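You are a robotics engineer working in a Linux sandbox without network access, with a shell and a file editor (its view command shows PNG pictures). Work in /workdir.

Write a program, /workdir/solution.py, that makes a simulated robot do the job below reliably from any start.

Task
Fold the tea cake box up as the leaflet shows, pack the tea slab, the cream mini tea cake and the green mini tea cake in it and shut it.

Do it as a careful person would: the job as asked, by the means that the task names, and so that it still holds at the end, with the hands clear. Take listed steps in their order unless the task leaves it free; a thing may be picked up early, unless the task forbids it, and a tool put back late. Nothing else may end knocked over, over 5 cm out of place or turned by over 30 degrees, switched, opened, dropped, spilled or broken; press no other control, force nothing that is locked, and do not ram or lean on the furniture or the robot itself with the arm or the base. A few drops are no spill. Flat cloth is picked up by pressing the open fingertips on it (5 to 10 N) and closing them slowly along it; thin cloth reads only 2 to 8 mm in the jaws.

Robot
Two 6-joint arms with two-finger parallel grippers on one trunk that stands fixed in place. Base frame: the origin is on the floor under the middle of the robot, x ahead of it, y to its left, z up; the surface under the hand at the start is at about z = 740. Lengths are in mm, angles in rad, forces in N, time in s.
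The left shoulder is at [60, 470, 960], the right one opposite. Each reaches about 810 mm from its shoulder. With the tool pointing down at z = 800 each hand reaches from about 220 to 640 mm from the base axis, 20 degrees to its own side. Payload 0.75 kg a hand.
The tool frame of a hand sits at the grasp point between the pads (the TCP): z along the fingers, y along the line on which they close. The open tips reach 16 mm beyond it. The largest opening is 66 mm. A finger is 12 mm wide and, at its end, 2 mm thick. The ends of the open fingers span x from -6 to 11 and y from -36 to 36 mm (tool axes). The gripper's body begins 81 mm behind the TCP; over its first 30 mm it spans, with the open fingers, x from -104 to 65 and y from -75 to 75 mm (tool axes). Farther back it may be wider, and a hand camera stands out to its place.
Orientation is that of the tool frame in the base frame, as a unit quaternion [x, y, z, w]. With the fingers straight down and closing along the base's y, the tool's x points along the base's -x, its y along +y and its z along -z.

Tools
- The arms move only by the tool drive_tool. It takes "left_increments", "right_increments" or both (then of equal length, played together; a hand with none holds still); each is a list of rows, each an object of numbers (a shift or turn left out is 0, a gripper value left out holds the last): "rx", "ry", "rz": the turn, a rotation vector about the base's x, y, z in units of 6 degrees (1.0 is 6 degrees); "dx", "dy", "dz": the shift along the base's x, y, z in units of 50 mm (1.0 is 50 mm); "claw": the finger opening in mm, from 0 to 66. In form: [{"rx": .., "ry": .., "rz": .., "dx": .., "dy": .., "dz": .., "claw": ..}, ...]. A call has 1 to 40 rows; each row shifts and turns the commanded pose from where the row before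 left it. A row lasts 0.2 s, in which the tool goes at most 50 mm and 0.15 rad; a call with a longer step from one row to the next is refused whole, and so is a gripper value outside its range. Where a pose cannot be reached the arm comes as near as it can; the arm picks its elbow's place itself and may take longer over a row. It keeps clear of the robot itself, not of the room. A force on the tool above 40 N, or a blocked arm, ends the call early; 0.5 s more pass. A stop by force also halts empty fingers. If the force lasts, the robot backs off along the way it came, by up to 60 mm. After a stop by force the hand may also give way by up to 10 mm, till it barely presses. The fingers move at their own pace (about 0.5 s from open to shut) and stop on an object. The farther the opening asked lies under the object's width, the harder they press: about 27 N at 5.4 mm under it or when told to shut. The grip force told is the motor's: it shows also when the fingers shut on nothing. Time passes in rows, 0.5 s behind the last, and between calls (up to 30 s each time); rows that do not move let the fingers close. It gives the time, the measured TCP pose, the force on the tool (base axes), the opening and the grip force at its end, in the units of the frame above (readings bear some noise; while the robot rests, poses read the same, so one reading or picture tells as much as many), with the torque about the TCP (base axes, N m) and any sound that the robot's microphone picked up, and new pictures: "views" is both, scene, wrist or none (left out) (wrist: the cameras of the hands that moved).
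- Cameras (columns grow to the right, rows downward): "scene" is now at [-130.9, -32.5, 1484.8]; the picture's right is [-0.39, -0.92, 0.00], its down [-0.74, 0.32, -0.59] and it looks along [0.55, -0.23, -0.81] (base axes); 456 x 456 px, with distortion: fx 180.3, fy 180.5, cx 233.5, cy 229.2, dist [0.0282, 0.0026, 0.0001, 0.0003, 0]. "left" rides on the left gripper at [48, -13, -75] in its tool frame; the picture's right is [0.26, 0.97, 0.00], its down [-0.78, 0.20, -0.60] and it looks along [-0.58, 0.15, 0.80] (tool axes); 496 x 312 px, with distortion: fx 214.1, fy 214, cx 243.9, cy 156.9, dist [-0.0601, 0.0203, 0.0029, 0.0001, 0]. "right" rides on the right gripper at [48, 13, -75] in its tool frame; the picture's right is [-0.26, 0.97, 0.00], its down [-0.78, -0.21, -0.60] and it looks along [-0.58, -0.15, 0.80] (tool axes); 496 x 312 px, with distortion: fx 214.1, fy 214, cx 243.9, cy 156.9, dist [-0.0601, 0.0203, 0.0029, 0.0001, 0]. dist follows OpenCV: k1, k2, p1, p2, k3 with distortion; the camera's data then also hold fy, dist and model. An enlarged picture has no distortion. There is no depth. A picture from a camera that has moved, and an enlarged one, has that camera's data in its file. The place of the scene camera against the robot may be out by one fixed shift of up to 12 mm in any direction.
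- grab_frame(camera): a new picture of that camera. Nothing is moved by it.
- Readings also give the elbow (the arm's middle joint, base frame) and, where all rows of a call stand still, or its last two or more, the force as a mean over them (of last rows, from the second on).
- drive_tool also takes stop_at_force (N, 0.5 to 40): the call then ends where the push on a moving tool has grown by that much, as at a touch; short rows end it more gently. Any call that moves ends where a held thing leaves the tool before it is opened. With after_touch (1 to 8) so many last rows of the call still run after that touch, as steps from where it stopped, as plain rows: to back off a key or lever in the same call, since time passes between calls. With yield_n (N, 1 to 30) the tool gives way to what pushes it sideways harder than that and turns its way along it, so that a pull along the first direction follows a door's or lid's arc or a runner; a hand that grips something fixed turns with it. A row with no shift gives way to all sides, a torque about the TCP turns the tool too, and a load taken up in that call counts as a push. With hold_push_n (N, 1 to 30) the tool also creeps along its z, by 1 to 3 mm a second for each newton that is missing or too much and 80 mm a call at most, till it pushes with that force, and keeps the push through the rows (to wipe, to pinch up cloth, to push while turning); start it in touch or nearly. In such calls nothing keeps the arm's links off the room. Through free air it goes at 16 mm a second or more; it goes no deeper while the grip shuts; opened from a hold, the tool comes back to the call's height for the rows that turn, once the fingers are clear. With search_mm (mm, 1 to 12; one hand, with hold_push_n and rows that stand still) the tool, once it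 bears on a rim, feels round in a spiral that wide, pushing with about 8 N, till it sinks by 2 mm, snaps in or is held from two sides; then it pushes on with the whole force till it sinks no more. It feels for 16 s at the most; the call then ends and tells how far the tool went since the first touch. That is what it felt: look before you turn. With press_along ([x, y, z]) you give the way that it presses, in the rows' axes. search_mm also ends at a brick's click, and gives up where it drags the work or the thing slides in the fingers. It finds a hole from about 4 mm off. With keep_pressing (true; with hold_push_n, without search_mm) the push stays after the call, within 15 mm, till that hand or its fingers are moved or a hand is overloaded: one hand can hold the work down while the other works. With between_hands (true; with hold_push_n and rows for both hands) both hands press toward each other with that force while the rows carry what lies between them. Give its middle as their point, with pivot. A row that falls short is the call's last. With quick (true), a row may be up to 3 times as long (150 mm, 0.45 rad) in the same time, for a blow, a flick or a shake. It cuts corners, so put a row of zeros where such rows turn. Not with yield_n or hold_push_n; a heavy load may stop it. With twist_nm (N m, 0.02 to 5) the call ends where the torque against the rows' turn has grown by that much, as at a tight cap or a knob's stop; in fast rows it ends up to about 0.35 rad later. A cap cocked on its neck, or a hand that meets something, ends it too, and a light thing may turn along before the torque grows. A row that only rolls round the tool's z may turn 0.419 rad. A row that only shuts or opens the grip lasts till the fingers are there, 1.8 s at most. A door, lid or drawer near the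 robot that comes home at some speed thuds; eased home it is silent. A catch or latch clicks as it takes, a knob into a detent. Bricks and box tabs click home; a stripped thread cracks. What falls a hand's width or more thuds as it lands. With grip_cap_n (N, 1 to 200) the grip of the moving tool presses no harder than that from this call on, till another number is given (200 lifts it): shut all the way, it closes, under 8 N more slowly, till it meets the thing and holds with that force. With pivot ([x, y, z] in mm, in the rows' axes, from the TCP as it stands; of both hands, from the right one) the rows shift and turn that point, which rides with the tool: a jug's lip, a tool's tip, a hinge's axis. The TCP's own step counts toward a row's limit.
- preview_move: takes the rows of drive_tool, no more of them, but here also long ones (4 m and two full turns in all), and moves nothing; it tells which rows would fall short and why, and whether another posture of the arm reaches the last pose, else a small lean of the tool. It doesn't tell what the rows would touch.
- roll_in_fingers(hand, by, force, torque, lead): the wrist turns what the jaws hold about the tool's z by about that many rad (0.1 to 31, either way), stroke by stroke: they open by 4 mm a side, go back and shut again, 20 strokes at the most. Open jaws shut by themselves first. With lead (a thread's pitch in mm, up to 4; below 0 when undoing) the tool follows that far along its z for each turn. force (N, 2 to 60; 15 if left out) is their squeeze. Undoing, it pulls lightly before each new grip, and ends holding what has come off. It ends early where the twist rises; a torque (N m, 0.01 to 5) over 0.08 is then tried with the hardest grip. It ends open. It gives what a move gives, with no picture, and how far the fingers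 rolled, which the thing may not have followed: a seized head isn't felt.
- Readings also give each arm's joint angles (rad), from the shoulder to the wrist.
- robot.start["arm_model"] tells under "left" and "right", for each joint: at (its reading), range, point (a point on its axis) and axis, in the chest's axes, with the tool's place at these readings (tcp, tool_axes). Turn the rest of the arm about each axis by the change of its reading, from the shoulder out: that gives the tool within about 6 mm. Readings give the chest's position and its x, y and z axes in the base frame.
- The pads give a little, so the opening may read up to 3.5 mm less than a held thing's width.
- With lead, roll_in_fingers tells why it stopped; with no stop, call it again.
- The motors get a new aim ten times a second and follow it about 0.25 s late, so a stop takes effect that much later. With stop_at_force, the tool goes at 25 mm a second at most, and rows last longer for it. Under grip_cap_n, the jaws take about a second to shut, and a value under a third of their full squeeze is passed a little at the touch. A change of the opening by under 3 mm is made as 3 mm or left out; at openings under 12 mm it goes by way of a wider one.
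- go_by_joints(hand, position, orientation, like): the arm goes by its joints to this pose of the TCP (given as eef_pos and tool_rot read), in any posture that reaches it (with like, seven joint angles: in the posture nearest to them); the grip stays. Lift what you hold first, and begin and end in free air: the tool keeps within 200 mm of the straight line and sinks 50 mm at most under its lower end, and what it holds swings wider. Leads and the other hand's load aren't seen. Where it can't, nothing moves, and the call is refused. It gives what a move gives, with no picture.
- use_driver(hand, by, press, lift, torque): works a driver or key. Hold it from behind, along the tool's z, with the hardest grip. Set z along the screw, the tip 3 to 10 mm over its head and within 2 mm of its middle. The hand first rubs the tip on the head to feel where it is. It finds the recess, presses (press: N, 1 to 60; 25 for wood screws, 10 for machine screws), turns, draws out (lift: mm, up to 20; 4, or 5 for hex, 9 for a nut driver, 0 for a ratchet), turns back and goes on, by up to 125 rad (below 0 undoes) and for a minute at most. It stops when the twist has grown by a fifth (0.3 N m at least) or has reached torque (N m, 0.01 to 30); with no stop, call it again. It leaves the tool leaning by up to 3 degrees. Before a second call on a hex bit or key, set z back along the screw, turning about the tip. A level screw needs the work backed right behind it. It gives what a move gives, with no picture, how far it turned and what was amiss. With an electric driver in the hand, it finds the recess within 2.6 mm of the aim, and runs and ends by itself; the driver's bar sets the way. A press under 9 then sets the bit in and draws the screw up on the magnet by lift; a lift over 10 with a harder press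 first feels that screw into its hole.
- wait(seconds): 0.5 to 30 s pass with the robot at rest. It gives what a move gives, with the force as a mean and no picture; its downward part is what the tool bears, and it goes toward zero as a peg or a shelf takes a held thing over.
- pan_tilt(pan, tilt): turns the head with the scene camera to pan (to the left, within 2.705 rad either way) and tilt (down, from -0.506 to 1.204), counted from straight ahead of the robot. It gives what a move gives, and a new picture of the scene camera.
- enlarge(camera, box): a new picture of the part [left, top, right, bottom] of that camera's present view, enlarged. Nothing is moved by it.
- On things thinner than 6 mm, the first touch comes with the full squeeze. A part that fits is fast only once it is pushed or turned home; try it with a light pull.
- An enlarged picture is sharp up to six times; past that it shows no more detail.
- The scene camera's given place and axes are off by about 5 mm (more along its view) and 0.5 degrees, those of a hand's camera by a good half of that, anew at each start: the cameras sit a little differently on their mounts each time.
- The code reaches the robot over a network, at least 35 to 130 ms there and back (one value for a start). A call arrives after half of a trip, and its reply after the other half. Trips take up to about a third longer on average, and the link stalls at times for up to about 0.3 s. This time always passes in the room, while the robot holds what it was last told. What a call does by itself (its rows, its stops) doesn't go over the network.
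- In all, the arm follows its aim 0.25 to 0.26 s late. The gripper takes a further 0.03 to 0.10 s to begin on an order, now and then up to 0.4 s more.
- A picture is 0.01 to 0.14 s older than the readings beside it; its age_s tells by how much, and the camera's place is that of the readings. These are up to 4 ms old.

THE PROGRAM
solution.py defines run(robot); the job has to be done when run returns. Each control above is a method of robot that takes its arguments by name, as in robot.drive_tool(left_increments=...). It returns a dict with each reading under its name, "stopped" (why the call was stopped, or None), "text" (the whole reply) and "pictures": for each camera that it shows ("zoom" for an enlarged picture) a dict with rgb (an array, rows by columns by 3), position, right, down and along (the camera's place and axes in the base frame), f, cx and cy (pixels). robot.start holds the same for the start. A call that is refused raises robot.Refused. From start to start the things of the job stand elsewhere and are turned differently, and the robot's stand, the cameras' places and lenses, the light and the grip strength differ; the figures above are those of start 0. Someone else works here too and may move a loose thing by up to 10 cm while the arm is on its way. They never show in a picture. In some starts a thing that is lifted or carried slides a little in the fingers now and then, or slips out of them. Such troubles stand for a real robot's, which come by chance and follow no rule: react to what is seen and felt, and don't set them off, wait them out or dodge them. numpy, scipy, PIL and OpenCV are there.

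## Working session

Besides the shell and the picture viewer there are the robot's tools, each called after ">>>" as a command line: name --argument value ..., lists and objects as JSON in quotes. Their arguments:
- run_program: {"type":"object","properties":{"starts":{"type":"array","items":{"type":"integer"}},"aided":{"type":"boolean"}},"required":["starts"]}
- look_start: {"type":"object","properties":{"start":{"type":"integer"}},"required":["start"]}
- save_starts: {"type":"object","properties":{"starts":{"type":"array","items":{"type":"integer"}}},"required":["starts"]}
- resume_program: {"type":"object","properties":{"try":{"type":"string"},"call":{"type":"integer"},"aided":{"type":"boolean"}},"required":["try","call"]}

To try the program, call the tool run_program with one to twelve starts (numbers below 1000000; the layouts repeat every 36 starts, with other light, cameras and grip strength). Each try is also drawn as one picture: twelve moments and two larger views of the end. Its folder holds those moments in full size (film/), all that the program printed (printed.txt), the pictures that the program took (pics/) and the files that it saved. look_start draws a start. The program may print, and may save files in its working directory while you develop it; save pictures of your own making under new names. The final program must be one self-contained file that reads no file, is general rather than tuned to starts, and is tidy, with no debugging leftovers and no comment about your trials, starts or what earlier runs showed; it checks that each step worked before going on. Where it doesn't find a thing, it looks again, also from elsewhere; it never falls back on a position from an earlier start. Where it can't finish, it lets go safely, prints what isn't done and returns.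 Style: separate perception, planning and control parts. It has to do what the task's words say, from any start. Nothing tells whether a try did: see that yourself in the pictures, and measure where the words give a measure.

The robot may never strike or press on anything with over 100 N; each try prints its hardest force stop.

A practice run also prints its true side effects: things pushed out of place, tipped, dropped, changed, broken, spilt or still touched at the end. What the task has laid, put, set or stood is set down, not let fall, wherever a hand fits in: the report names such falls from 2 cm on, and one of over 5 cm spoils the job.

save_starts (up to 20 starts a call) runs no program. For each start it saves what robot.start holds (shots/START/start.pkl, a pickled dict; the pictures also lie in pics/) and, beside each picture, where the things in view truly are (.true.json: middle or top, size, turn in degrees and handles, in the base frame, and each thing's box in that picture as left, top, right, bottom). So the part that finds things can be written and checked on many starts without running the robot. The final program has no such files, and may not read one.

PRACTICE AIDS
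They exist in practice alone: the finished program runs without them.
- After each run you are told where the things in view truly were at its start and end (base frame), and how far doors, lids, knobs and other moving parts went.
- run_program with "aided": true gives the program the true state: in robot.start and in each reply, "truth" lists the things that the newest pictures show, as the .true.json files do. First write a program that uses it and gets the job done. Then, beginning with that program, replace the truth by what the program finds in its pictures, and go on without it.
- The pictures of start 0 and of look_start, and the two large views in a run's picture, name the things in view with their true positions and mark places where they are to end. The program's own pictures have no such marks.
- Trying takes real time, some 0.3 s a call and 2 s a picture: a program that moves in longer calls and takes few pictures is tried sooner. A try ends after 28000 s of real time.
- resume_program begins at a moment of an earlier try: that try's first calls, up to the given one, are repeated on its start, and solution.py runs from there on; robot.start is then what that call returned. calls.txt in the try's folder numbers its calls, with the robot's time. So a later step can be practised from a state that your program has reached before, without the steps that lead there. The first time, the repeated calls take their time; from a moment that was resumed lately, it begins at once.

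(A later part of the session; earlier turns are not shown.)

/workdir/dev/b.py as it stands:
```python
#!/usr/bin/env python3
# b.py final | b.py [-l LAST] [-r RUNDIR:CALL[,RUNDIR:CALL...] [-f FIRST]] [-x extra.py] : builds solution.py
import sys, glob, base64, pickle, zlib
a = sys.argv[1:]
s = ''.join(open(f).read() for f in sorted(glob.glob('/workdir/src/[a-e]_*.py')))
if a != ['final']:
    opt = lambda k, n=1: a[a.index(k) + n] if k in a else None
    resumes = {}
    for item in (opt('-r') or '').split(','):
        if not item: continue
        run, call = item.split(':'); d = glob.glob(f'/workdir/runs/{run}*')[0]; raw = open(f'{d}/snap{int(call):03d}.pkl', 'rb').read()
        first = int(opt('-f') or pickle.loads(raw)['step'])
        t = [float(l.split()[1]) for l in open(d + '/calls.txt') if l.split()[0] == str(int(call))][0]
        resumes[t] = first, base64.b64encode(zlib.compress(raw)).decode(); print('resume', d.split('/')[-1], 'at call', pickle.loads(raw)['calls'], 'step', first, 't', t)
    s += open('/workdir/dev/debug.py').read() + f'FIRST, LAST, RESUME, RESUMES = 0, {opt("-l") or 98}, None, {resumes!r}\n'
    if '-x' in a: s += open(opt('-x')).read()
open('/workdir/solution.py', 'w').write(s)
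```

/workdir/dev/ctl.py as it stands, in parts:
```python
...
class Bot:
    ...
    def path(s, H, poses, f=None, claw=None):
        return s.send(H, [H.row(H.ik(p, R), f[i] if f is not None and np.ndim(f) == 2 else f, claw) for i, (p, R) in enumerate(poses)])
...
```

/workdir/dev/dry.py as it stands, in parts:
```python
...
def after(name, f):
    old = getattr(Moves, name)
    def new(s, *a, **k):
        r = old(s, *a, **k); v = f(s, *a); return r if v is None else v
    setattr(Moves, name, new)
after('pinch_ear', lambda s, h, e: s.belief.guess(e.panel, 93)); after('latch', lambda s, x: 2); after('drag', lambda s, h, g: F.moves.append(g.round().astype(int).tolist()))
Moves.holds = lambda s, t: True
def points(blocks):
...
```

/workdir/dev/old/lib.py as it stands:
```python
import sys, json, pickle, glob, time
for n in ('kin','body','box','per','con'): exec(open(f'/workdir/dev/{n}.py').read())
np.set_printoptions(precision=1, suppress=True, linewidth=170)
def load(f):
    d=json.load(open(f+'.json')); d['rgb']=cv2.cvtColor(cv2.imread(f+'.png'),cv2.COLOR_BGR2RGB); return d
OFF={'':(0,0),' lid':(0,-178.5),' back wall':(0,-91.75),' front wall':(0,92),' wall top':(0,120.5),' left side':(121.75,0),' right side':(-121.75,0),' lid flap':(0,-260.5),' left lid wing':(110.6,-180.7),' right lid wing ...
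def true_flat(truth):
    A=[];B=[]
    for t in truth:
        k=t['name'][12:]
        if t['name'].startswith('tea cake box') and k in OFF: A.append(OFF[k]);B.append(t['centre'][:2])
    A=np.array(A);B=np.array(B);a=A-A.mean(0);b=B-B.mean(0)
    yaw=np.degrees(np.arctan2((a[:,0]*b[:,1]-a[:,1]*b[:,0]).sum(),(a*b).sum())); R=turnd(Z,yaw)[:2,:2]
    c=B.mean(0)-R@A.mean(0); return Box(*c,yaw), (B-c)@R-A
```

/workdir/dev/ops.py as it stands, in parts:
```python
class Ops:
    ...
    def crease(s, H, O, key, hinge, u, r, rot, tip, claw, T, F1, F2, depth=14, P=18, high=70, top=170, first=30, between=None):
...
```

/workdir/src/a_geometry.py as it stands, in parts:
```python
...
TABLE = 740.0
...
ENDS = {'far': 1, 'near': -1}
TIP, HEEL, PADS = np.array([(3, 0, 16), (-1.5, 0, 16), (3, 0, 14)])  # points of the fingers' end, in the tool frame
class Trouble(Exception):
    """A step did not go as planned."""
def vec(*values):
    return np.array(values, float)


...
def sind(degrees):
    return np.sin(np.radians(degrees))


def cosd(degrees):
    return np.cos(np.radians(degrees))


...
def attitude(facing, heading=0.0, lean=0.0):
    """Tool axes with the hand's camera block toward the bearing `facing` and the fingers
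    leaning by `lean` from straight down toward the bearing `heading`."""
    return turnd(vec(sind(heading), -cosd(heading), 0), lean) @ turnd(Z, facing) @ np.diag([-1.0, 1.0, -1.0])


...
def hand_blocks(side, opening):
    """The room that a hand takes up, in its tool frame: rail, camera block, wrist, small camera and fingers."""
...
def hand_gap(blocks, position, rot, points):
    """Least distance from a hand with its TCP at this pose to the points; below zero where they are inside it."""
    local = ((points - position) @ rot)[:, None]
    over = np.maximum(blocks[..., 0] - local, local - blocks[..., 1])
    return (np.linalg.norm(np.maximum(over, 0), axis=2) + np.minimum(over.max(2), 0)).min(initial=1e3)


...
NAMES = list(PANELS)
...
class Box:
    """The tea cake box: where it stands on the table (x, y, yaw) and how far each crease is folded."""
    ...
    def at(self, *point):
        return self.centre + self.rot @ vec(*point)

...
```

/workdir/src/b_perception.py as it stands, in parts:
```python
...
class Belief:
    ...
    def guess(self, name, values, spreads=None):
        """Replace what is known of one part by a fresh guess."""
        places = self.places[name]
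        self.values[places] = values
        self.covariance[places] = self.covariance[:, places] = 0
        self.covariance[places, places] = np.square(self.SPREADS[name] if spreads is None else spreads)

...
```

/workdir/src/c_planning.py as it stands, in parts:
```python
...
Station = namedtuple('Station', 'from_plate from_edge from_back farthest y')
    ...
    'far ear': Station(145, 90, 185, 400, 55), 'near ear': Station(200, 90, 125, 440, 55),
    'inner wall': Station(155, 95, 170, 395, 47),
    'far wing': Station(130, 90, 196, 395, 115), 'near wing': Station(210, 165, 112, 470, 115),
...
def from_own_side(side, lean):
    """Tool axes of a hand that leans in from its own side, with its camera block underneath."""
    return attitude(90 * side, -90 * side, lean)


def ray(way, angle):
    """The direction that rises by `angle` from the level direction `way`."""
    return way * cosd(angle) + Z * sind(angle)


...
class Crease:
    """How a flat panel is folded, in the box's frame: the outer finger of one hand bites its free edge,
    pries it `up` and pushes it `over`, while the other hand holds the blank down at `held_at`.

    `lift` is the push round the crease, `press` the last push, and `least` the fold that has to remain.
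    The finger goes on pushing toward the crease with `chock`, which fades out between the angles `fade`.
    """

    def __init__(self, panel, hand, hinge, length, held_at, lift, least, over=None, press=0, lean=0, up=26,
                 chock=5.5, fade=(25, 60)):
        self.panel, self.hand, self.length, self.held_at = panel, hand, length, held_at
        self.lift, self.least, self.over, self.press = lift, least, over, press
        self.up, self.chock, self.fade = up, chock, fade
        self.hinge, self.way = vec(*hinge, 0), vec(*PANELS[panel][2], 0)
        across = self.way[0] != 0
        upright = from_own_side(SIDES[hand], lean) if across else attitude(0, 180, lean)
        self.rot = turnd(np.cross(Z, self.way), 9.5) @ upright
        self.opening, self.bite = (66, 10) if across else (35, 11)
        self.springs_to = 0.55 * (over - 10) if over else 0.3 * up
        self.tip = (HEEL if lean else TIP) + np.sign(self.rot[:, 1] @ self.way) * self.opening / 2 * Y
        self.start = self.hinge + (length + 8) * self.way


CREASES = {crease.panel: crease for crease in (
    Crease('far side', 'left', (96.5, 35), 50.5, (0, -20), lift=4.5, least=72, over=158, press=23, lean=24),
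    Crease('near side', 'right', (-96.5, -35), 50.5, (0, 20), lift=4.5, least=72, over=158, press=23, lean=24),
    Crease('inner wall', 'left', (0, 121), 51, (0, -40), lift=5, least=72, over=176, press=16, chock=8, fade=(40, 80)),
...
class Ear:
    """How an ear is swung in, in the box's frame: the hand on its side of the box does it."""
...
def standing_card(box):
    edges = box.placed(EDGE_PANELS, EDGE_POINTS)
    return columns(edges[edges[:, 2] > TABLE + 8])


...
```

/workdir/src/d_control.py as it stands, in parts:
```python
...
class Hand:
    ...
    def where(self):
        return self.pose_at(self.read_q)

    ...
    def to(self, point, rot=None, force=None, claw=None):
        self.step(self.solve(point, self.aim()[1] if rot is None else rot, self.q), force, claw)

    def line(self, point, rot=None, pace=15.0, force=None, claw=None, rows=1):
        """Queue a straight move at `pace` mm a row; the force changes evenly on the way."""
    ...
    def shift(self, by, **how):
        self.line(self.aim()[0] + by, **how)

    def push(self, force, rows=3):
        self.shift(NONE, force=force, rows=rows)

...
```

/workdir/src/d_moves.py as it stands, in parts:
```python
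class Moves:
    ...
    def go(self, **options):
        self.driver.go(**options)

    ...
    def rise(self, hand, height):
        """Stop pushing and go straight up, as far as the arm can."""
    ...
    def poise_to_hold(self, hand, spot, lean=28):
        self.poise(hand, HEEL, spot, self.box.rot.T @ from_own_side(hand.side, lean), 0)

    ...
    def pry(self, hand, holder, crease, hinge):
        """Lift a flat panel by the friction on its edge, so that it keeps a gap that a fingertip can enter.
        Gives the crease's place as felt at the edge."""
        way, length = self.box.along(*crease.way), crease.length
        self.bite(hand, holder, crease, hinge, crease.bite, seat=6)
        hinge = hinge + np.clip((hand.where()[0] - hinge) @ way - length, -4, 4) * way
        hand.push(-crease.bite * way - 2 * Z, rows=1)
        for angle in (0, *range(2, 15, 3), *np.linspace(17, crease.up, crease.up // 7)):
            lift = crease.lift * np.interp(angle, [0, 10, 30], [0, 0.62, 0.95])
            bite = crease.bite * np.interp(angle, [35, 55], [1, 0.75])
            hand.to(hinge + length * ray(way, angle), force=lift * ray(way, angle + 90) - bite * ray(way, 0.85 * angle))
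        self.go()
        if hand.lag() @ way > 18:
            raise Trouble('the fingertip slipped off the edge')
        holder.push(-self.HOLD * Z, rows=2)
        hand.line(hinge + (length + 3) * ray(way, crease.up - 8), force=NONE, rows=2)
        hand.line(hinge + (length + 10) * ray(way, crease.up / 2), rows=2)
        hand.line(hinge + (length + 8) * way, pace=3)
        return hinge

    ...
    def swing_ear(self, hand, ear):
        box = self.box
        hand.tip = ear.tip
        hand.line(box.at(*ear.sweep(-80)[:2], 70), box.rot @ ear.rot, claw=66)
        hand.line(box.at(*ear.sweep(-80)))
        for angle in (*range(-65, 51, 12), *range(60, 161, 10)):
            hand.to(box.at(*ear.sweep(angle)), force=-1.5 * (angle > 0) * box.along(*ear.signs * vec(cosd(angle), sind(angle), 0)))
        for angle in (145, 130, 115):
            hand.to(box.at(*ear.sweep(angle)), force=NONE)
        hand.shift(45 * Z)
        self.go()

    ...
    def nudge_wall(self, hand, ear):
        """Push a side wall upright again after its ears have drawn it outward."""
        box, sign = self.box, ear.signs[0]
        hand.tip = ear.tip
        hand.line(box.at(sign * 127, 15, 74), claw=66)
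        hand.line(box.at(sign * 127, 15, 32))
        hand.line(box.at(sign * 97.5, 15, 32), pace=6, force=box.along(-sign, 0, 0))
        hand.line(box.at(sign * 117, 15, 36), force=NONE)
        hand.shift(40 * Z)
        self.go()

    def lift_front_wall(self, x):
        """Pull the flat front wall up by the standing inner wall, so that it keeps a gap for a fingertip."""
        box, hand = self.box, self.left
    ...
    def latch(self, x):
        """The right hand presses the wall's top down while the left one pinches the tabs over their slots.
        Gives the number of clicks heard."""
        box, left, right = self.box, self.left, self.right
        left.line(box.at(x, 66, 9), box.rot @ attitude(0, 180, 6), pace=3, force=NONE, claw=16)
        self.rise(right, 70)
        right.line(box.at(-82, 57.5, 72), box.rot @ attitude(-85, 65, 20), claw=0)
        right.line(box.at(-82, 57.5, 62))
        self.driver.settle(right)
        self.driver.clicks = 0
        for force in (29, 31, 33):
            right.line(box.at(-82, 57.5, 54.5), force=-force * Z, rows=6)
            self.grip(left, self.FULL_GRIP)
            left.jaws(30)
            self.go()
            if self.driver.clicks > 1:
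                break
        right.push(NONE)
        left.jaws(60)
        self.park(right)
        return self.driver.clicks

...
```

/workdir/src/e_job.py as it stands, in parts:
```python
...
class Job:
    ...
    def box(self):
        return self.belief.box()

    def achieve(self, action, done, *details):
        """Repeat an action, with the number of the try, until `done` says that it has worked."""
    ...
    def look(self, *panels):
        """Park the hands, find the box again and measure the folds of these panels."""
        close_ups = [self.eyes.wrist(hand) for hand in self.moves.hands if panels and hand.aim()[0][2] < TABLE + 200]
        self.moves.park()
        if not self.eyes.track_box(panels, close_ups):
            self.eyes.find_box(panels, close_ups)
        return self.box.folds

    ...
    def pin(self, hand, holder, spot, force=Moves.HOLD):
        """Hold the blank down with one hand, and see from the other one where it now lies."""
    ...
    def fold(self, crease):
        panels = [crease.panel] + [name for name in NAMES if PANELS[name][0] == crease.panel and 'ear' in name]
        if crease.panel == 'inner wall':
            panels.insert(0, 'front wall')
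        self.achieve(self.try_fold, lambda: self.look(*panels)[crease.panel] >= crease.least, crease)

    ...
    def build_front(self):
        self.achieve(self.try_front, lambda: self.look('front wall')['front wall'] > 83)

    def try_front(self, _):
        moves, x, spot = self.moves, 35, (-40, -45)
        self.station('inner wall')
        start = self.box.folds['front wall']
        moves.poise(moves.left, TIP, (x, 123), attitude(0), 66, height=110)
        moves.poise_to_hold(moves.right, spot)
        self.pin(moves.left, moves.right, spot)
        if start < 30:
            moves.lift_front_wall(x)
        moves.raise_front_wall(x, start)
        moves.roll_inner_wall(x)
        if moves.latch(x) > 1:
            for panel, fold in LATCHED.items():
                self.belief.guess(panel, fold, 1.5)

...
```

```bash
cd /workdir; for s in 5 1 8; do awk '/=== 1 /,/=== 3/' runs/053_start$s/log.txt | grep -E "^ *[0-9]+ (pry|bite)" | sed -E 's/[LR]\[[^ ]* e[^ ]* F[^ ]* o0//' | cut -c1-110; done
```

```text
 70 bite L[145,38,1] e[-2,3,0] F[8,3,4] o66  
 71 pry L[137,40,27] e[-3,5,5] F[17,-2,0] o66 FS=32 box=[359, 66, 0] 
 72 bite L[142,35,3] e[-3,0,2] F[1,4,1] o66  FS=13 
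 94 bite  R[-145,-38,2] e[2,-3,0] F[-10,-2,12] o66 
 95 pry R[-141,-38,15] e[-2,-3,-9] F[-16,-5,-4] o66 NS=16 box=[413, 61, 2] 
 96 bite  R[-142,-35,2] e[3,0,0] F[-5,-1,1] o66 NS=1 
109 bite  R[-145,-36,2] e[2,-1,0] F[-12,-4,13] o66 
110 pry R[-141,-35,19] e[-1,0,-5] F[-15,-6,-2] o66 NS=23 
111 bite  R[-143,-36,2] e[1,-1,1] F[-5,-1,0] o66 NS=6 
114 bite L[144,38,0] e[-3,3,0] F[11,0,4] o66  
115 pry L[135,43,25] e[-4,8,3] F[17,-2,0] o66 FS=31 box=[366, 62, 0] 
116 bite L[140,36,3] e[-4,1,3] F[-2,6,2] o66  FS=12 
138 bite  R[-146,-32,0] e[1,3,0] F[-10,0,8] o66 
139 pry R[-143,-32,17] e[-2,3,-6] F[-15,-3,-5] o66 NS=19 
140 bite  R[-145,-31,1] e[1,4,0] F[-5,0,7] o66 NS=4 
 86 bite L[145,37,0] e[-2,2,0] F[8,2,2] o66  
 87 pry L[138,39,25] e[-3,4,3] F[16,-2,-1] o66 FS=31 box=[326, 67, 0] 
 88 bite L[143,35,0] e[-3,0,0] F[2,4,0] o66  FS=11 
110 bite  R[-145,-38,1] e[2,-3,0] F[-13,-4,12] o66 
111 pry R[-141,-36,19] e[-1,-1,-5] F[-14,-5,-4] o66 NS=21 Ffe=-17 
112 bite  R[-144,-36,2] e[2,-1,0] F[-5,-1,0] o66 NS=6 
```

```bash
cd /workdir; python3 - <<'EOF'
import sys; sys.path.insert(0,'dev'); from sub import sub
sub('src/c_planning.py',
("""    `lift` is the push round the crease, `press` the last push, and `least` the fold that has to remain.
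    The finger goes on pushing toward the crease with `chock`, which fades out between the angles `fade`.
""","""    `lift` is the push round the crease, `press` the last push, and `least` the fold that has to remain.
    The finger pushes toward the crease with `bite` to pry, and later with `chock`, fading between the angles `fade`.
"""),
("lean=0, up=26,\n","lean=0, up=27,\n"),
("        self.opening, self.bite = (66, 10) if across else (35, 11)\n","        self.opening, self.bite = (66, 11.5) if across else (35, 15)\n"),
("least=72, over=158, press=23, lean=24),\n    Crease('near side', 'right', (-96.5, -35), 50.5, (0, 20), lift=4.5, least=72, over=158,","least=76, over=170, press=23, lean=24),\n    Crease('near side', 'right', (-96.5, -35), 50.5, (0, 20), lift=4.5, least=76, over=170,"),
("0.55 * (over - 10)","0.53 * (over - 10)"),("up=52)","up=55)"))
s=open('src/d_moves.py').read()
a=s.index("        hand.push(-crease.bite * way - 2 * Z, rows=1)"); b=s.index("        holder.push(-self.HOLD * Z, rows=2)\n        hand.line(hinge + (length + 3)")
s=s[:a]+'''        hand.push(-crease.bite * way - 2 * Z, rows=1)
        for angle in (0, *range(2, 15, 3), *range(17, crease.up + 18, 4)):
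            lift = crease.lift * np.interp(angle, [0, 10, 30], [0, 0.62, 0.95])
            bite = crease.bite * np.interp(angle, [29, 49], [1, 0.55])
            hand.to(hinge + length * ray(way, angle), force=lift * ray(way, angle + 90) - bite * ray(way, 0.85 * angle))
            if angle > min(crease.up - 8, 28):
                self.go()
                edge = hand.where()[0] - hinge
                if np.hypot(edge @ way, edge[2]) < length - 9:
                    raise Trouble('the fingertip slipped off the edge')
                if edge @ ray(way, crease.up + 90) > 0:
                    break
'''+s[b:]
open('src/d_moves.py','w').write(s)
sub('src/e_job.py',
("""            panels.insert(0, 'front wall')
""","""            panels = ['front wall', 'inner wall', 'far side', 'near side']
"""),
("""        self.achieve(self.try_front, lambda: self.look('front wall')['front wall'] > 83)
""","""        self.achieve(self.try_front, lambda: self.look('front wall', 'far side', 'near side')['front wall'] > 83)
"""),
("35, (-40, -45)","35, (0, -45)"),
("""        self.pin(moves.left, moves.right, spot)
        if start < 30:
""","""        self.pin(moves.left, moves.right, spot)
        for end in ENDS:
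            if self.box.folds[end + ' side'] < 83:
                moves.nudge_wall(moves.left, Ear(end + ' front ear'))
        if start < 30:
"""))
sub('src/d_moves.py',
("""        hand.tip = ear.tip
        hand.line(box.at(sign * 127, 15, 74), claw=66)
""","""        self.rise(hand, 74)
        hand.tip = ear.tip
        hand.line(box.at(sign * 127, 15, 74), box.rot @ ear.rot, claw=66)
"""),
("""        hand.shift(40 * Z)
        self.go()

    def lift_front_wall""","""        hand.shift(40 * Z)
        self.go()
        self.belief.guess(ear.wall, 84, 2)

    def lift_front_wall"""))
sub('dev/dry.py',("Moves.holds = ","after('lift_clear', lambda s: F.k == 8 and [s.belief.guess(p, 75) for p in ('far side', 'near side')] and None)\nMoves.holds = "))
EOF
python3 dev/dry.py 8 1 2>&1 | cut -c1-900
```

```text
== layout 8 [343. 135.  -1.]
The box is folded, packed and shut.
   calls 265 pics 100 time 809 [[316, 55, 0], [412, 55, 0], [336, 55, 0], [393, 55, 0], [350, 47, 0], [326, 115, 0], [403, 115, 0], [380, 45, 0]]
    1:touch_down<try_fold stand=9; 1:bite<pry stand=9; 1:bite<push_over stand=9; 7:bite<pry hands=8; 7:pry<try_fold hands=8; 7:pry<try_fold hands=12; 7:pry<try_fold hands=13; 7:pry<try_fold hands=14; 7:pry<try_fold hands=9; 7:lift_clear<fold hands=12; 9:roll_inner_wall<try_front hands=9; 9:roll_inner_wall<try_front hands=3; 9:roll_inner_wall<try_front hands=-1; 9:roll_inner_wall<try_front hands=-6; 9:settle<latch hands=0; 9:park<latch hands=9; 13:park<look stand=8
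== layout 1 [454.7 256.9 -38.1]
The box is folded, packed and shut.
   calls 269 pics 98 time 797 [[364, 55, 0], [416, 55, 0], [392, 55, 0], [387, 115, 0], [403, 115, 0], [394, 45, 0]]
    7:pin<try_fold room=4; 7:bite<pry hands=8 room=4; 7:pry<try_fold hands=8; 7:pry<try_fold hands=12; 7:pry<try_fold hands=13; 7:pry<try_fold hands=14; 7:pry<try_fold hands=9; 7:lift_clear<fold hands=12 room=4; 9:roll_inner_wall<try_front hands=9; 9:roll_inner_wall<try_front hands=3; 9:roll_inner_wall<try_front hands=-1; 9:roll_inner_wall<try_front hands=-6; 9:settle<latch hands=0; 9:park<latch hands=13
```

```bash
cd /workdir; cat > /tmp/c.py <<'EOF'
import sys; sys.path.insert(0,'/workdir/dev')
from lib import *
def points(blocks):
    return np.vstack([np.stack(np.meshgrid(*[np.linspace(a, b, 2 + int((b - a) / 8)) for a, b in blk]), -1).reshape(-1, 3) for blk in blocks])
PR=points(hand_blocks(-1,0))
folds={n:0 for n in NAMES}; folds.update({'far side':84,'near side':84,'far back ear':96,'near back ear':96,'far front ear':76,'near front ear':82})
box=Box((0,0,0),folds.values()); card=standing_card(box)-TABLE*Z
def roll(x,angle):
    root=vec(65.5,57); inner = root + np.interp(angle, [55, 90], [46, 42]) * vec(-sind(angle), cosd(angle))+2.4 * vec(cosd(angle), sind(angle))
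    outer=vec(70, np.interp(angle, [55, 120, 180], [45, 30, 17])); span=outer-inner
    rot=attitude(0, -90, np.degrees(np.arctan2(-span[1], span[0])))
    return vec(x,*(outer+inner)/2)-rot@TIP,rot,np.linalg.norm(span)
def nudge(end,xx):
    e=Ear(end+' front ear'); return vec(e.signs[0]*xx,15,32)-e.rot@e.tip,e.rot,66
for x in (35,52):
 for spot,lean in (((0,-45),28),((-8,-45),28),((-8,-30),28),((-8,-30),34),((-8,-40),34),((0,-40),34)):
    H=from_own_side(-1,lean); pr=vec(*spot,2.8)-H@HEEL; P=PR@H.T+pr
    g=lambda p,r,o: round(hand_gap(hand_blocks(1,o),p,r,P))
    rot=attitude(0,180,6)
    print(x,spot,lean,'roll',[g(*roll(x,a)) for a in (110,130,150,165,178)],'latch',g(vec(x,66,9)-rot@TIP,rot,16),'nudge',[g(*nudge(e,97)) for e in ENDS],'card',round(hand_gap(hand_blocks(-1,0),pr,H,card)))
EOF
python3 /tmp/c.py
```

```text
35 (0, -45) 28 roll [41, 21, 3, -4, -5] latch 19 nudge [40, 20] card 17
35 (-8, -45) 28 roll [41, 21, 3, -4, -5] latch 19 nudge [40, 20] card 9
35 (-8, -30) 28 roll [27, 7, -7, -9, -9] latch 4 nudge [26, 7] card 8
35 (-8, -30) 34 roll [38, 18, 0, -8, -7] latch 15 nudge [37, 17] card 8
35 (-8, -40) 34 roll [48, 26, 10, 2, -2] latch 25 nudge [47, 25] card 9
35 (0, -40) 34 roll [48, 26, 10, 2, -2] latch 25 nudge [45, 25] card 17
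52 (0, -45) 28 roll [42, 21, 3, 0, 0] latch 21 nudge [40, 20] card 17
52 (-8, -45) 28 roll [43, 22, 9, 8, 8] latch 26 nudge [40, 20] card 9
52 (-8, -30) 28 roll [30, 11, 8, 8, 8] latch 19 nudge [26, 7] card 8
52 (-8, -30) 34 roll [40, 20, 8, 8, 8] latch 24 nudge [37, 17] card 8
52 (-8, -40) 34 roll [49, 27, 12, 8, 8] latch 31 nudge [47, 25] card 9
52 (0, -40) 34 roll [48, 26, 10, 2, 0] latch 27 nudge [45, 25] card 17
```

```bash
cd /workdir; python3 - <<'EOF'
import sys; sys.path.insert(0,'dev'); from sub import sub
sub('src/e_job.py',("35, (0, -45)","58, (-4, -36)"),
("""        moves.poise_to_hold(moves.right, spot)
        self.pin(moves.left, moves.right, spot)
        for end""","""        moves.poise_to_hold(moves.right, spot, 32)
        self.pin(moves.left, moves.right, spot, 24)
        for end"""))
sub('src/d_moves.py',("box.rot @ attitude(0, 180, 6), pace=3","box.rot @ attitude(0), pace=3"))
sub('src/c_planning.py',("Station(155, 95, 170, 395, 47)","Station(155, 95, 178, 392, 47)"))
EOF
python3 dev/dry.py 8 1 2>&1 | sed -E 's/7:(pry|bite|lift)[^;]*;//g' | cut -c1-900; python3 dev/b.py
```

```text
== layout 8 [343. 135.  -1.]
The box is folded, packed and shut.
   calls 265 pics 100 time 809 [[316, 55, 0], [412, 55, 0], [336, 55, 0], [393, 55, 0], [345, 47, 0], [326, 115, 0], [403, 115, 0], [380, 45, 0]]
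    1:touch_down<try_fold stand=9; 1:bite<pry stand=9; 1:bite<push_over stand=9;        9:nudge_wall<try_front plate=6; 9:roll_inner_wall<try_front hands=12; 9:roll_inner_wall<try_front hands=10; 9:settle<latch hands=10; 9:park<latch hands=8; 13:park<look stand=8
== layout 1 [454.7 256.9 -38.1]
The box is folded, packed and shut.
   calls 269 pics 98 time 797 [[364, 55, 0], [416, 55, 0], [392, 55, 0], [387, 115, 0], [403, 115, 0], [394, 45, 0]]
    7:pin<try_fold room=4;        9:roll_inner_wall<try_front hands=12; 9:roll_inner_wall<try_front hands=10; 9:settle<latch hands=10; 9:park<latch hands=12
```

>>> run_program --starts '[5,1,8]' --aided true

```text
start 5: the program ran to its end; ended at 1007 s after 420 calls; force stops 0; side effects: none; picture: runs/056_start5/film.png
truly, at the start (base frame, mm): tea cake box middle [394.0, 104.0, 741.0], turned 177.0 degrees; tea slab middle [381.0, -268.0, 750.0], turned 155.0 degrees; tea cake box inside top [393.0, 102.0, 743.0], turned 177.0 degrees; mini tea cake middle [490.0, -294.0, 750.0], turned -36.0 degrees; mini tea cake middle [350.0, -437.0, 750.0], turned 154.0 degrees; tea cake box back wall middle [389.0, 12.0, 741.0], turned to -0.0 degrees (shut 90.0, open 0.0); tea cake box right back ear middle [268.0, 19.0, 741.0], turned to 0.0 degrees (shut 90.0, open 0.0); tea cake box right side middle [272.0, 110.0, 741.0], turned to 0.0 degrees (shut 90.0, open 0.0); tea cake box lid middle [385.0, -74.0, 741.0], turned to -0.0 degrees (shut 90.0, open 0.0); tea cake box right lid wing middle [274.0, -71.0, 741.0], turned to 0.0 degrees (shut 90.0, open 0.0); tea cake box front wall middle [398.0, 196.0, 741.0], turned to -0.0 degrees (shut 90.0, open 0.0); tea cake box right front ear middle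 [277.0, 202.0, 741.0], turned to -0.0 degrees (shut 90.0, open 0.0); tea cake box left back ear middle [510.0, 7.0, 741.0], turned to 0.0 degrees (shut 90.0, open 0.0); tea cake box left side middle [515.0, 98.0, 741.0], turned to 0.0 degrees (shut 90.0, open 0.0); tea cake box wall top middle [400.0, 224.0, 741.0], turned to -0.0 degrees (shut 90.0, open 0.0); tea cake box left lid wing middle [495.0, -83.0, 741.0], turned to 0.0 degrees (shut 90.0, open 0.0)
truly, at the end (base frame, mm): tea cake box middle [345.0, 59.0, 742.0], turned 168.0 degrees; tea slab middle [339.0, -305.0, 750.0], turned -180.0 degrees; tea cake box inside top [344.0, 57.0, 743.0], turned 168.0 degrees; mini tea cake middle [490.0, -294.0, 750.0], turned -36.0 degrees; mini tea cake middle [350.0, -437.0, 750.0], turned 154.0 degrees; tea cake box lid flap middle [290.0, -196.0, 742.0], turned to 0.3 degrees (shut 90.0, open 0.0); tea cake box wall top middle [365.0, 155.0, 784.0], turned to 28.7 degrees (shut 90.0, open 0.0); tea cake box inner wall middle [360.0, 133.0, 797.0], turned to 77.2 degrees (shut 90.0, open 0.0); tea cake box right front ear middle [289.0, 139.0, 770.0], turned to 81.9 degrees (shut 90.0, open 0.0); tea cake box front wall middle [362.0, 139.0, 761.0], turned to 51.5 degrees (shut 90.0, open 0.0); leaflet middle [643.0, 285.0, 873.0], turned -82.0 degrees; tea cake box left lid wing middle [415.0, -142.0, 742.0], turned to 0.4 degrees (shut 90.0, open 0.0); tea cake box lid middle [307.0, -116.0, 742.0], turned to 0.0 degrees (shut 90.0, open 0.0); tea cake box left front ear middle [430.0, 111.0, 771.0], turned to 79.5 degrees (shut 90.0, open 0.0); tea cake box right side middle [247.0, 79.0, 766.0], turned to 83.1 degrees (shut 90.0, open 0.0); tea cake box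 right lid wing middle [199.0, -96.0, 742.0], turned to 1.1 degrees (shut 90.0, open 0.0)
truly, parts that move: tea cake box back wall turns from 90 (shut) to 0 (open) degrees: -0 at the start, -0.3 to 1.2 on the way, -0 at the end; tea cake box right back ear turns from 90 (shut) to 0 (open) degrees: 0 at the start, -48.9 to 172 on the way, 94.4 at the end; tea cake box right side turns from 90 (shut) to 0 (open) degrees: 0 at the start, 0 to 153.6 on the way, 83.1 at the end; tea cake box lid turns from 90 (shut) to 0 (open) degrees: -0 at the start, -0.2 to 0.2 on the way, 0 at the end; tea cake box right lid wing turns from 90 (shut) to 0 (open) degrees: 0 at the start, 0 to 1.5 on the way, 1.1 at the end; tea cake box front wall turns from 90 (shut) to 0 (open) degrees: -0 at the start, -0.1 to 91.8 on the way, 51.5 at the end; tea cake box right front ear turns from 90 (shut) to 0 (open) degrees: -0 at the start, -49 to 98.7 on the way, 81.9 at the end; tea cake box left back ear turns from 90 (shut) to 0 (open) degrees: 0 at the start, -30.5 to 172 on the way, 93.3 at the end
 39 bench 232 564 box [396.2 102.6  -3.1]
419 TROUBLE it did not hold
Stopped, because it did not hold. Not done: roll the front wall over the ears; fold the far wing; fold the near wing; fold the flap; pack the tea slab; pack the cream cake; pack the green cake; shut the lid
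420 end t=1007 fw=54 top=9 inn=90 bw=0 lid=0 flap=0 FS=81 Ffe=76 Fbe=95 Fw=0 NS=83 Nfe=81 Nbe=96 Nw=0

start 1: the program ran to its end; ended at 1103 s after 471 calls; force stops 0; side effects: none; picture: runs/056_start1/film.png
truly, at the start (base frame, mm): tea cake box middle [455.0, 257.0, 741.0], turned 142.0 degrees; tea slab middle [436.0, -70.0, 750.0], turned 70.0 degrees; tea cake box inside top [454.0, 256.0, 743.0], turned 142.0 degrees; mini tea cake middle [320.0, -108.0, 750.0], turned -62.0 degrees; mini tea cake middle [542.0, -185.0, 750.0], turned -139.0 degrees; tea cake box lid flap middle [294.0, 52.0, 741.0], turned to 0.0 degrees (shut 90.0, open 0.0); tea cake box left lid wing middle [430.0, 46.0, 741.0], turned to 0.0 degrees (shut 90.0, open 0.0); tea cake box lid middle [345.0, 117.0, 741.0], turned to -0.0 degrees (shut 90.0, open 0.0); tea cake box right lid wing middle [256.0, 183.0, 741.0], turned to 0.0 degrees (shut 90.0, open 0.0); tea cake box back wall middle [398.0, 185.0, 741.0], turned to -0.0 degrees (shut 90.0, open 0.0); tea cake box left back ear middle [494.0, 110.0, 741.0], turned to 0.0 degrees (shut 90.0, open 0.0); tea cake box right back ear middle [303.0, 260.0, 741.0], turned to 0.0 degrees (shut 90.0, open 0.0); tea cake box right side middle [359.0, 332.0, 741.0], turned to 0.0 degrees (shut 90.0, open 0.0); tea cake box left side middle [550.0, 182.0, 741.0], turned to 0.0 degrees (shut 90.0, open 0.0); tea cake box front wall middle [511.0, 329.0, 741.0], turned to -0.0 degrees (shut 90.0, open 0.0); tea cake box right front ear middle [416.0, 405.0, 741.0], turned to -0.0 degrees (shut 90.0, open 0.0)
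truly, at the end (base frame, mm): tea cake box middle [409.0, 65.0, 741.0], turned -179.0 degrees; blue sample tube middle [478.0, -560.0, 803.0], turned -90.0 degrees; filling block middle [450.0, -620.0, 754.0], turned -90.0 degrees; tea cake box wall top middle [408.0, 128.0, 792.0], turned to 83.8 degrees (shut 90.0, open 0.0); tea cake box front wall middle [408.0, 131.0, 767.0], turned to 89.5 degrees (shut 90.0, open 0.0); tea cake box inner wall middle [408.0, 124.0, 768.0], turned to 95.3 degrees (shut 90.0, open 0.0); tea cake box lid flap middle [408.0, 120.0, 770.0], turned to 86.9 degrees (shut 90.0, open 0.0); tea cake box lid middle [409.0, 58.0, 791.0], turned to 92.8 degrees (shut 90.0, open 0.0); tea cake box right side middle [312.0, 63.0, 767.0], turned to 89.7 degrees (shut 90.0, open 0.0); tea cake box right lid wing middle [318.0, 59.0, 772.0], turned to 92.7 degrees (shut 90.0, open 0.0)
truly, parts that move: tea cake box lid flap turns from 90 (shut) to 0 (open) degrees: 0 at the start, 0 to 128.7 on the way, 86.9 at the end; tea cake box left lid wing turns from 90 (shut) to 0 (open) degrees: 0 at the start, 0 to 172 on the way, 93.7 at the end; tea cake box lid turns from 90 (shut) to 0 (open) degrees: -0 at the start, -0.2 to 92.8 on the way, 92.8 at the end; tea cake box right lid wing turns from 90 (shut) to 0 (open) degrees: 0 at the start, 0 to 172 on the way, 92.7 at the end; tea cake box back wall turns from 90 (shut) to 0 (open) degrees: -0 at the start, -0.3 to 90.6 on the way, 87.8 at the end; tea cake box left back ear turns from 90 (shut) to 0 (open) degrees: 0 at the start, -31.5 to 172 on the way, 92 at the end; tea cake box right back ear turns from 90 (shut) to 0 (open) degrees: 0 at the start, -68.1 to 172 on the way, 92 at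 the end; tea cake box right side turns from 90 (shut) to 0 (open) degrees: 0 at the start, 0 to 159.1 on the way, 89.7 at the end
 39 bench 248 644 box [455.1 256.  -38. ]
The box is folded, packed and shut.
471 end t=1098 fw=89 top=77 inn=98 bw=88 lid=90 flap=86 FS=90 Ffe=90 Fbe=94 Fw=96 NS=88 Nfe=90 Nbe=96 Nw=94

start 8: the program ran to its end; ended at 734 s after 297 calls; force stops 0; side effects: cake box is still touched; cake box front is still touched; picture: runs/056_start8/film.png
truly, at the start (base frame, mm): tea cake box middle [343.0, 135.0, 741.0], turned 179.0 degrees; tea slab middle [426.0, -229.0, 750.0], turned 161.0 degrees; tea cake box inside top [343.0, 133.0, 743.0], turned 179.0 degrees; mini tea cake middle [356.0, -328.0, 750.0], turned 5.0 degrees; mini tea cake middle [311.0, -215.0, 750.0], turned 135.0 degrees; tea cake box back wall middle [341.0, 43.0, 741.0], turned to -0.0 degrees (shut 90.0, open 0.0); tea cake box lid middle [340.0, -43.0, 741.0], turned to -0.0 degrees (shut 90.0, open 0.0); tea cake box left back ear middle [463.0, 42.0, 741.0], turned to 0.0 degrees (shut 90.0, open 0.0); tea cake box right back ear middle [220.0, 46.0, 741.0], turned to 0.0 degrees (shut 90.0, open 0.0); tea cake box lid flap middle [338.0, -125.0, 741.0], turned to 0.0 degrees (shut 90.0, open 0.0); tea cake box left side middle [465.0, 133.0, 741.0], turned to 0.0 degrees (shut 90.0, open 0.0); tea cake box left lid wing middle [450.0, -48.0, 741.0], turned to 0.0 degrees (shut 90.0, open 0.0); tea cake box right side middle [221.0, 137.0, 741.0], turned to 0.0 degrees (shut 90.0, open 0.0); tea cake box right lid wing middle [229.0, -44.0, 741.0], turned to 0.0 degrees (shut 90.0, open 0.0); tea cake box front wall middle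 [345.0, 227.0, 741.0], turned to -0.0 degrees (shut 90.0, open 0.0); tea cake box wall top middle [345.0, 255.0, 741.0], turned to -0.0 degrees (shut 90.0, open 0.0)
truly, at the end (base frame, mm): tea cake box middle [282.0, 308.0, 794.0], turned -132.0 degrees; tea slab middle [376.0, -430.0, 750.0], turned 0.0 degrees; tea cake box inside top [284.0, 308.0, 795.0], turned -132.0 degrees; mini tea cake middle [356.0, -328.0, 750.0], turned 5.0 degrees; mini tea cake middle [436.0, -303.0, 750.0], turned 135.0 degrees; tea cake box inner wall middle [236.0, 381.0, 836.0], turned to 84.8 degrees (shut 90.0, open 0.0); tea cake box wall top middle [217.0, 389.0, 822.0], turned to 20.3 degrees (shut 90.0, open 0.0); tea cake box right front ear middle [196.0, 317.0, 847.0], turned to 81.9 degrees (shut 90.0, open 0.0); tea cake box right side middle [230.0, 254.0, 863.0], turned to 83.1 degrees (shut 90.0, open 0.0); tea cake box front wall middle [224.0, 369.0, 804.0], turned to 50.8 degrees (shut 90.0, open 0.0); tea cake box left back ear middle [380.0, 328.0, 790.0], turned to 92.5 degrees (shut 90.0, open 0.0); tea cake box left side middle [348.0, 384.0, 768.0], turned to 81.9 degrees (shut 90.0, open 0.0); tea cake box right back ear middle [301.0, 197.0, 870.0], turned to 3.8 degrees (shut 90.0, open 0.0); tea cake box back wall middle [353.0, 250.0, 803.0], turned to 1.7 degrees (shut 90.0, open 0.0); tea cake box lid middle [420.0, 197.0, 814.0], turned to 1.6 degrees (shut 90.0, open 0.0); tea cake box right lid wing middle [357.0, 124.0, 867.0], turned to 0.5 degrees (shut 90.0, open 0.0)
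truly, parts that move: tea cake box back wall turns from 90 (shut) to 0 (open) degrees: -0 at the start, -0.7 to 2.5 on the way, 1.7 at the end; tea cake box lid turns from 90 (shut) to 0 (open) degrees: -0 at the start, -0.3 to 4.3 on the way, 1.6 at the end; tea cake box left back ear turns from 90 (shut) to 0 (open) degrees: 0 at the start, -45.7 to 172 on the way, 92.5 at the end; tea cake box right back ear turns from 90 (shut) to 0 (open) degrees: 0 at the start, -66.5 to 172 on the way, 3.8 at the end; tea cake box lid flap turns from 90 (shut) to 0 (open) degrees: 0 at the start, 0 to 0.3 on the way, 0.2 at the end; tea cake box left side turns from 90 (shut) to 0 (open) degrees: 0 at the start, 0 to 152.7 on the way, 81.9 at the end; tea cake box left lid wing turns from 90 (shut) to 0 (open) degrees: 0 at the start, 0 to 0.5 on the way, 0.5 at the end; tea cake box right side turns from 90 (shut) to 0 (open) degrees: 0 at the start, 0 to 159.7 on the way, 83.1 at the end
 39 bench 230 528 box [339.5 134.1  -1.2]
251 TROUBLE the inner wall does not go down
278 TROUBLE a move was cut short (row 6 (row 6: the arm would meet the robot's body; short by 8.0 mm and 0.017 rad))
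296 TROUBLE the box is not to be seen
Stopped, because the box is not to be seen. Not done: roll the front wall over the ears; fold the far wing; fold the near wing; fold the flap; pack the tea slab; pack the cream cake; pack the green cake; shut the lid
297 end t=734 fw=47 top=8 inn=87 bw=0 lid=0 flap=0 FS=83 Ffe=77 Fbe=94 Fw=0 NS=84 Nfe=82 Nbe=96 Nw=0
```

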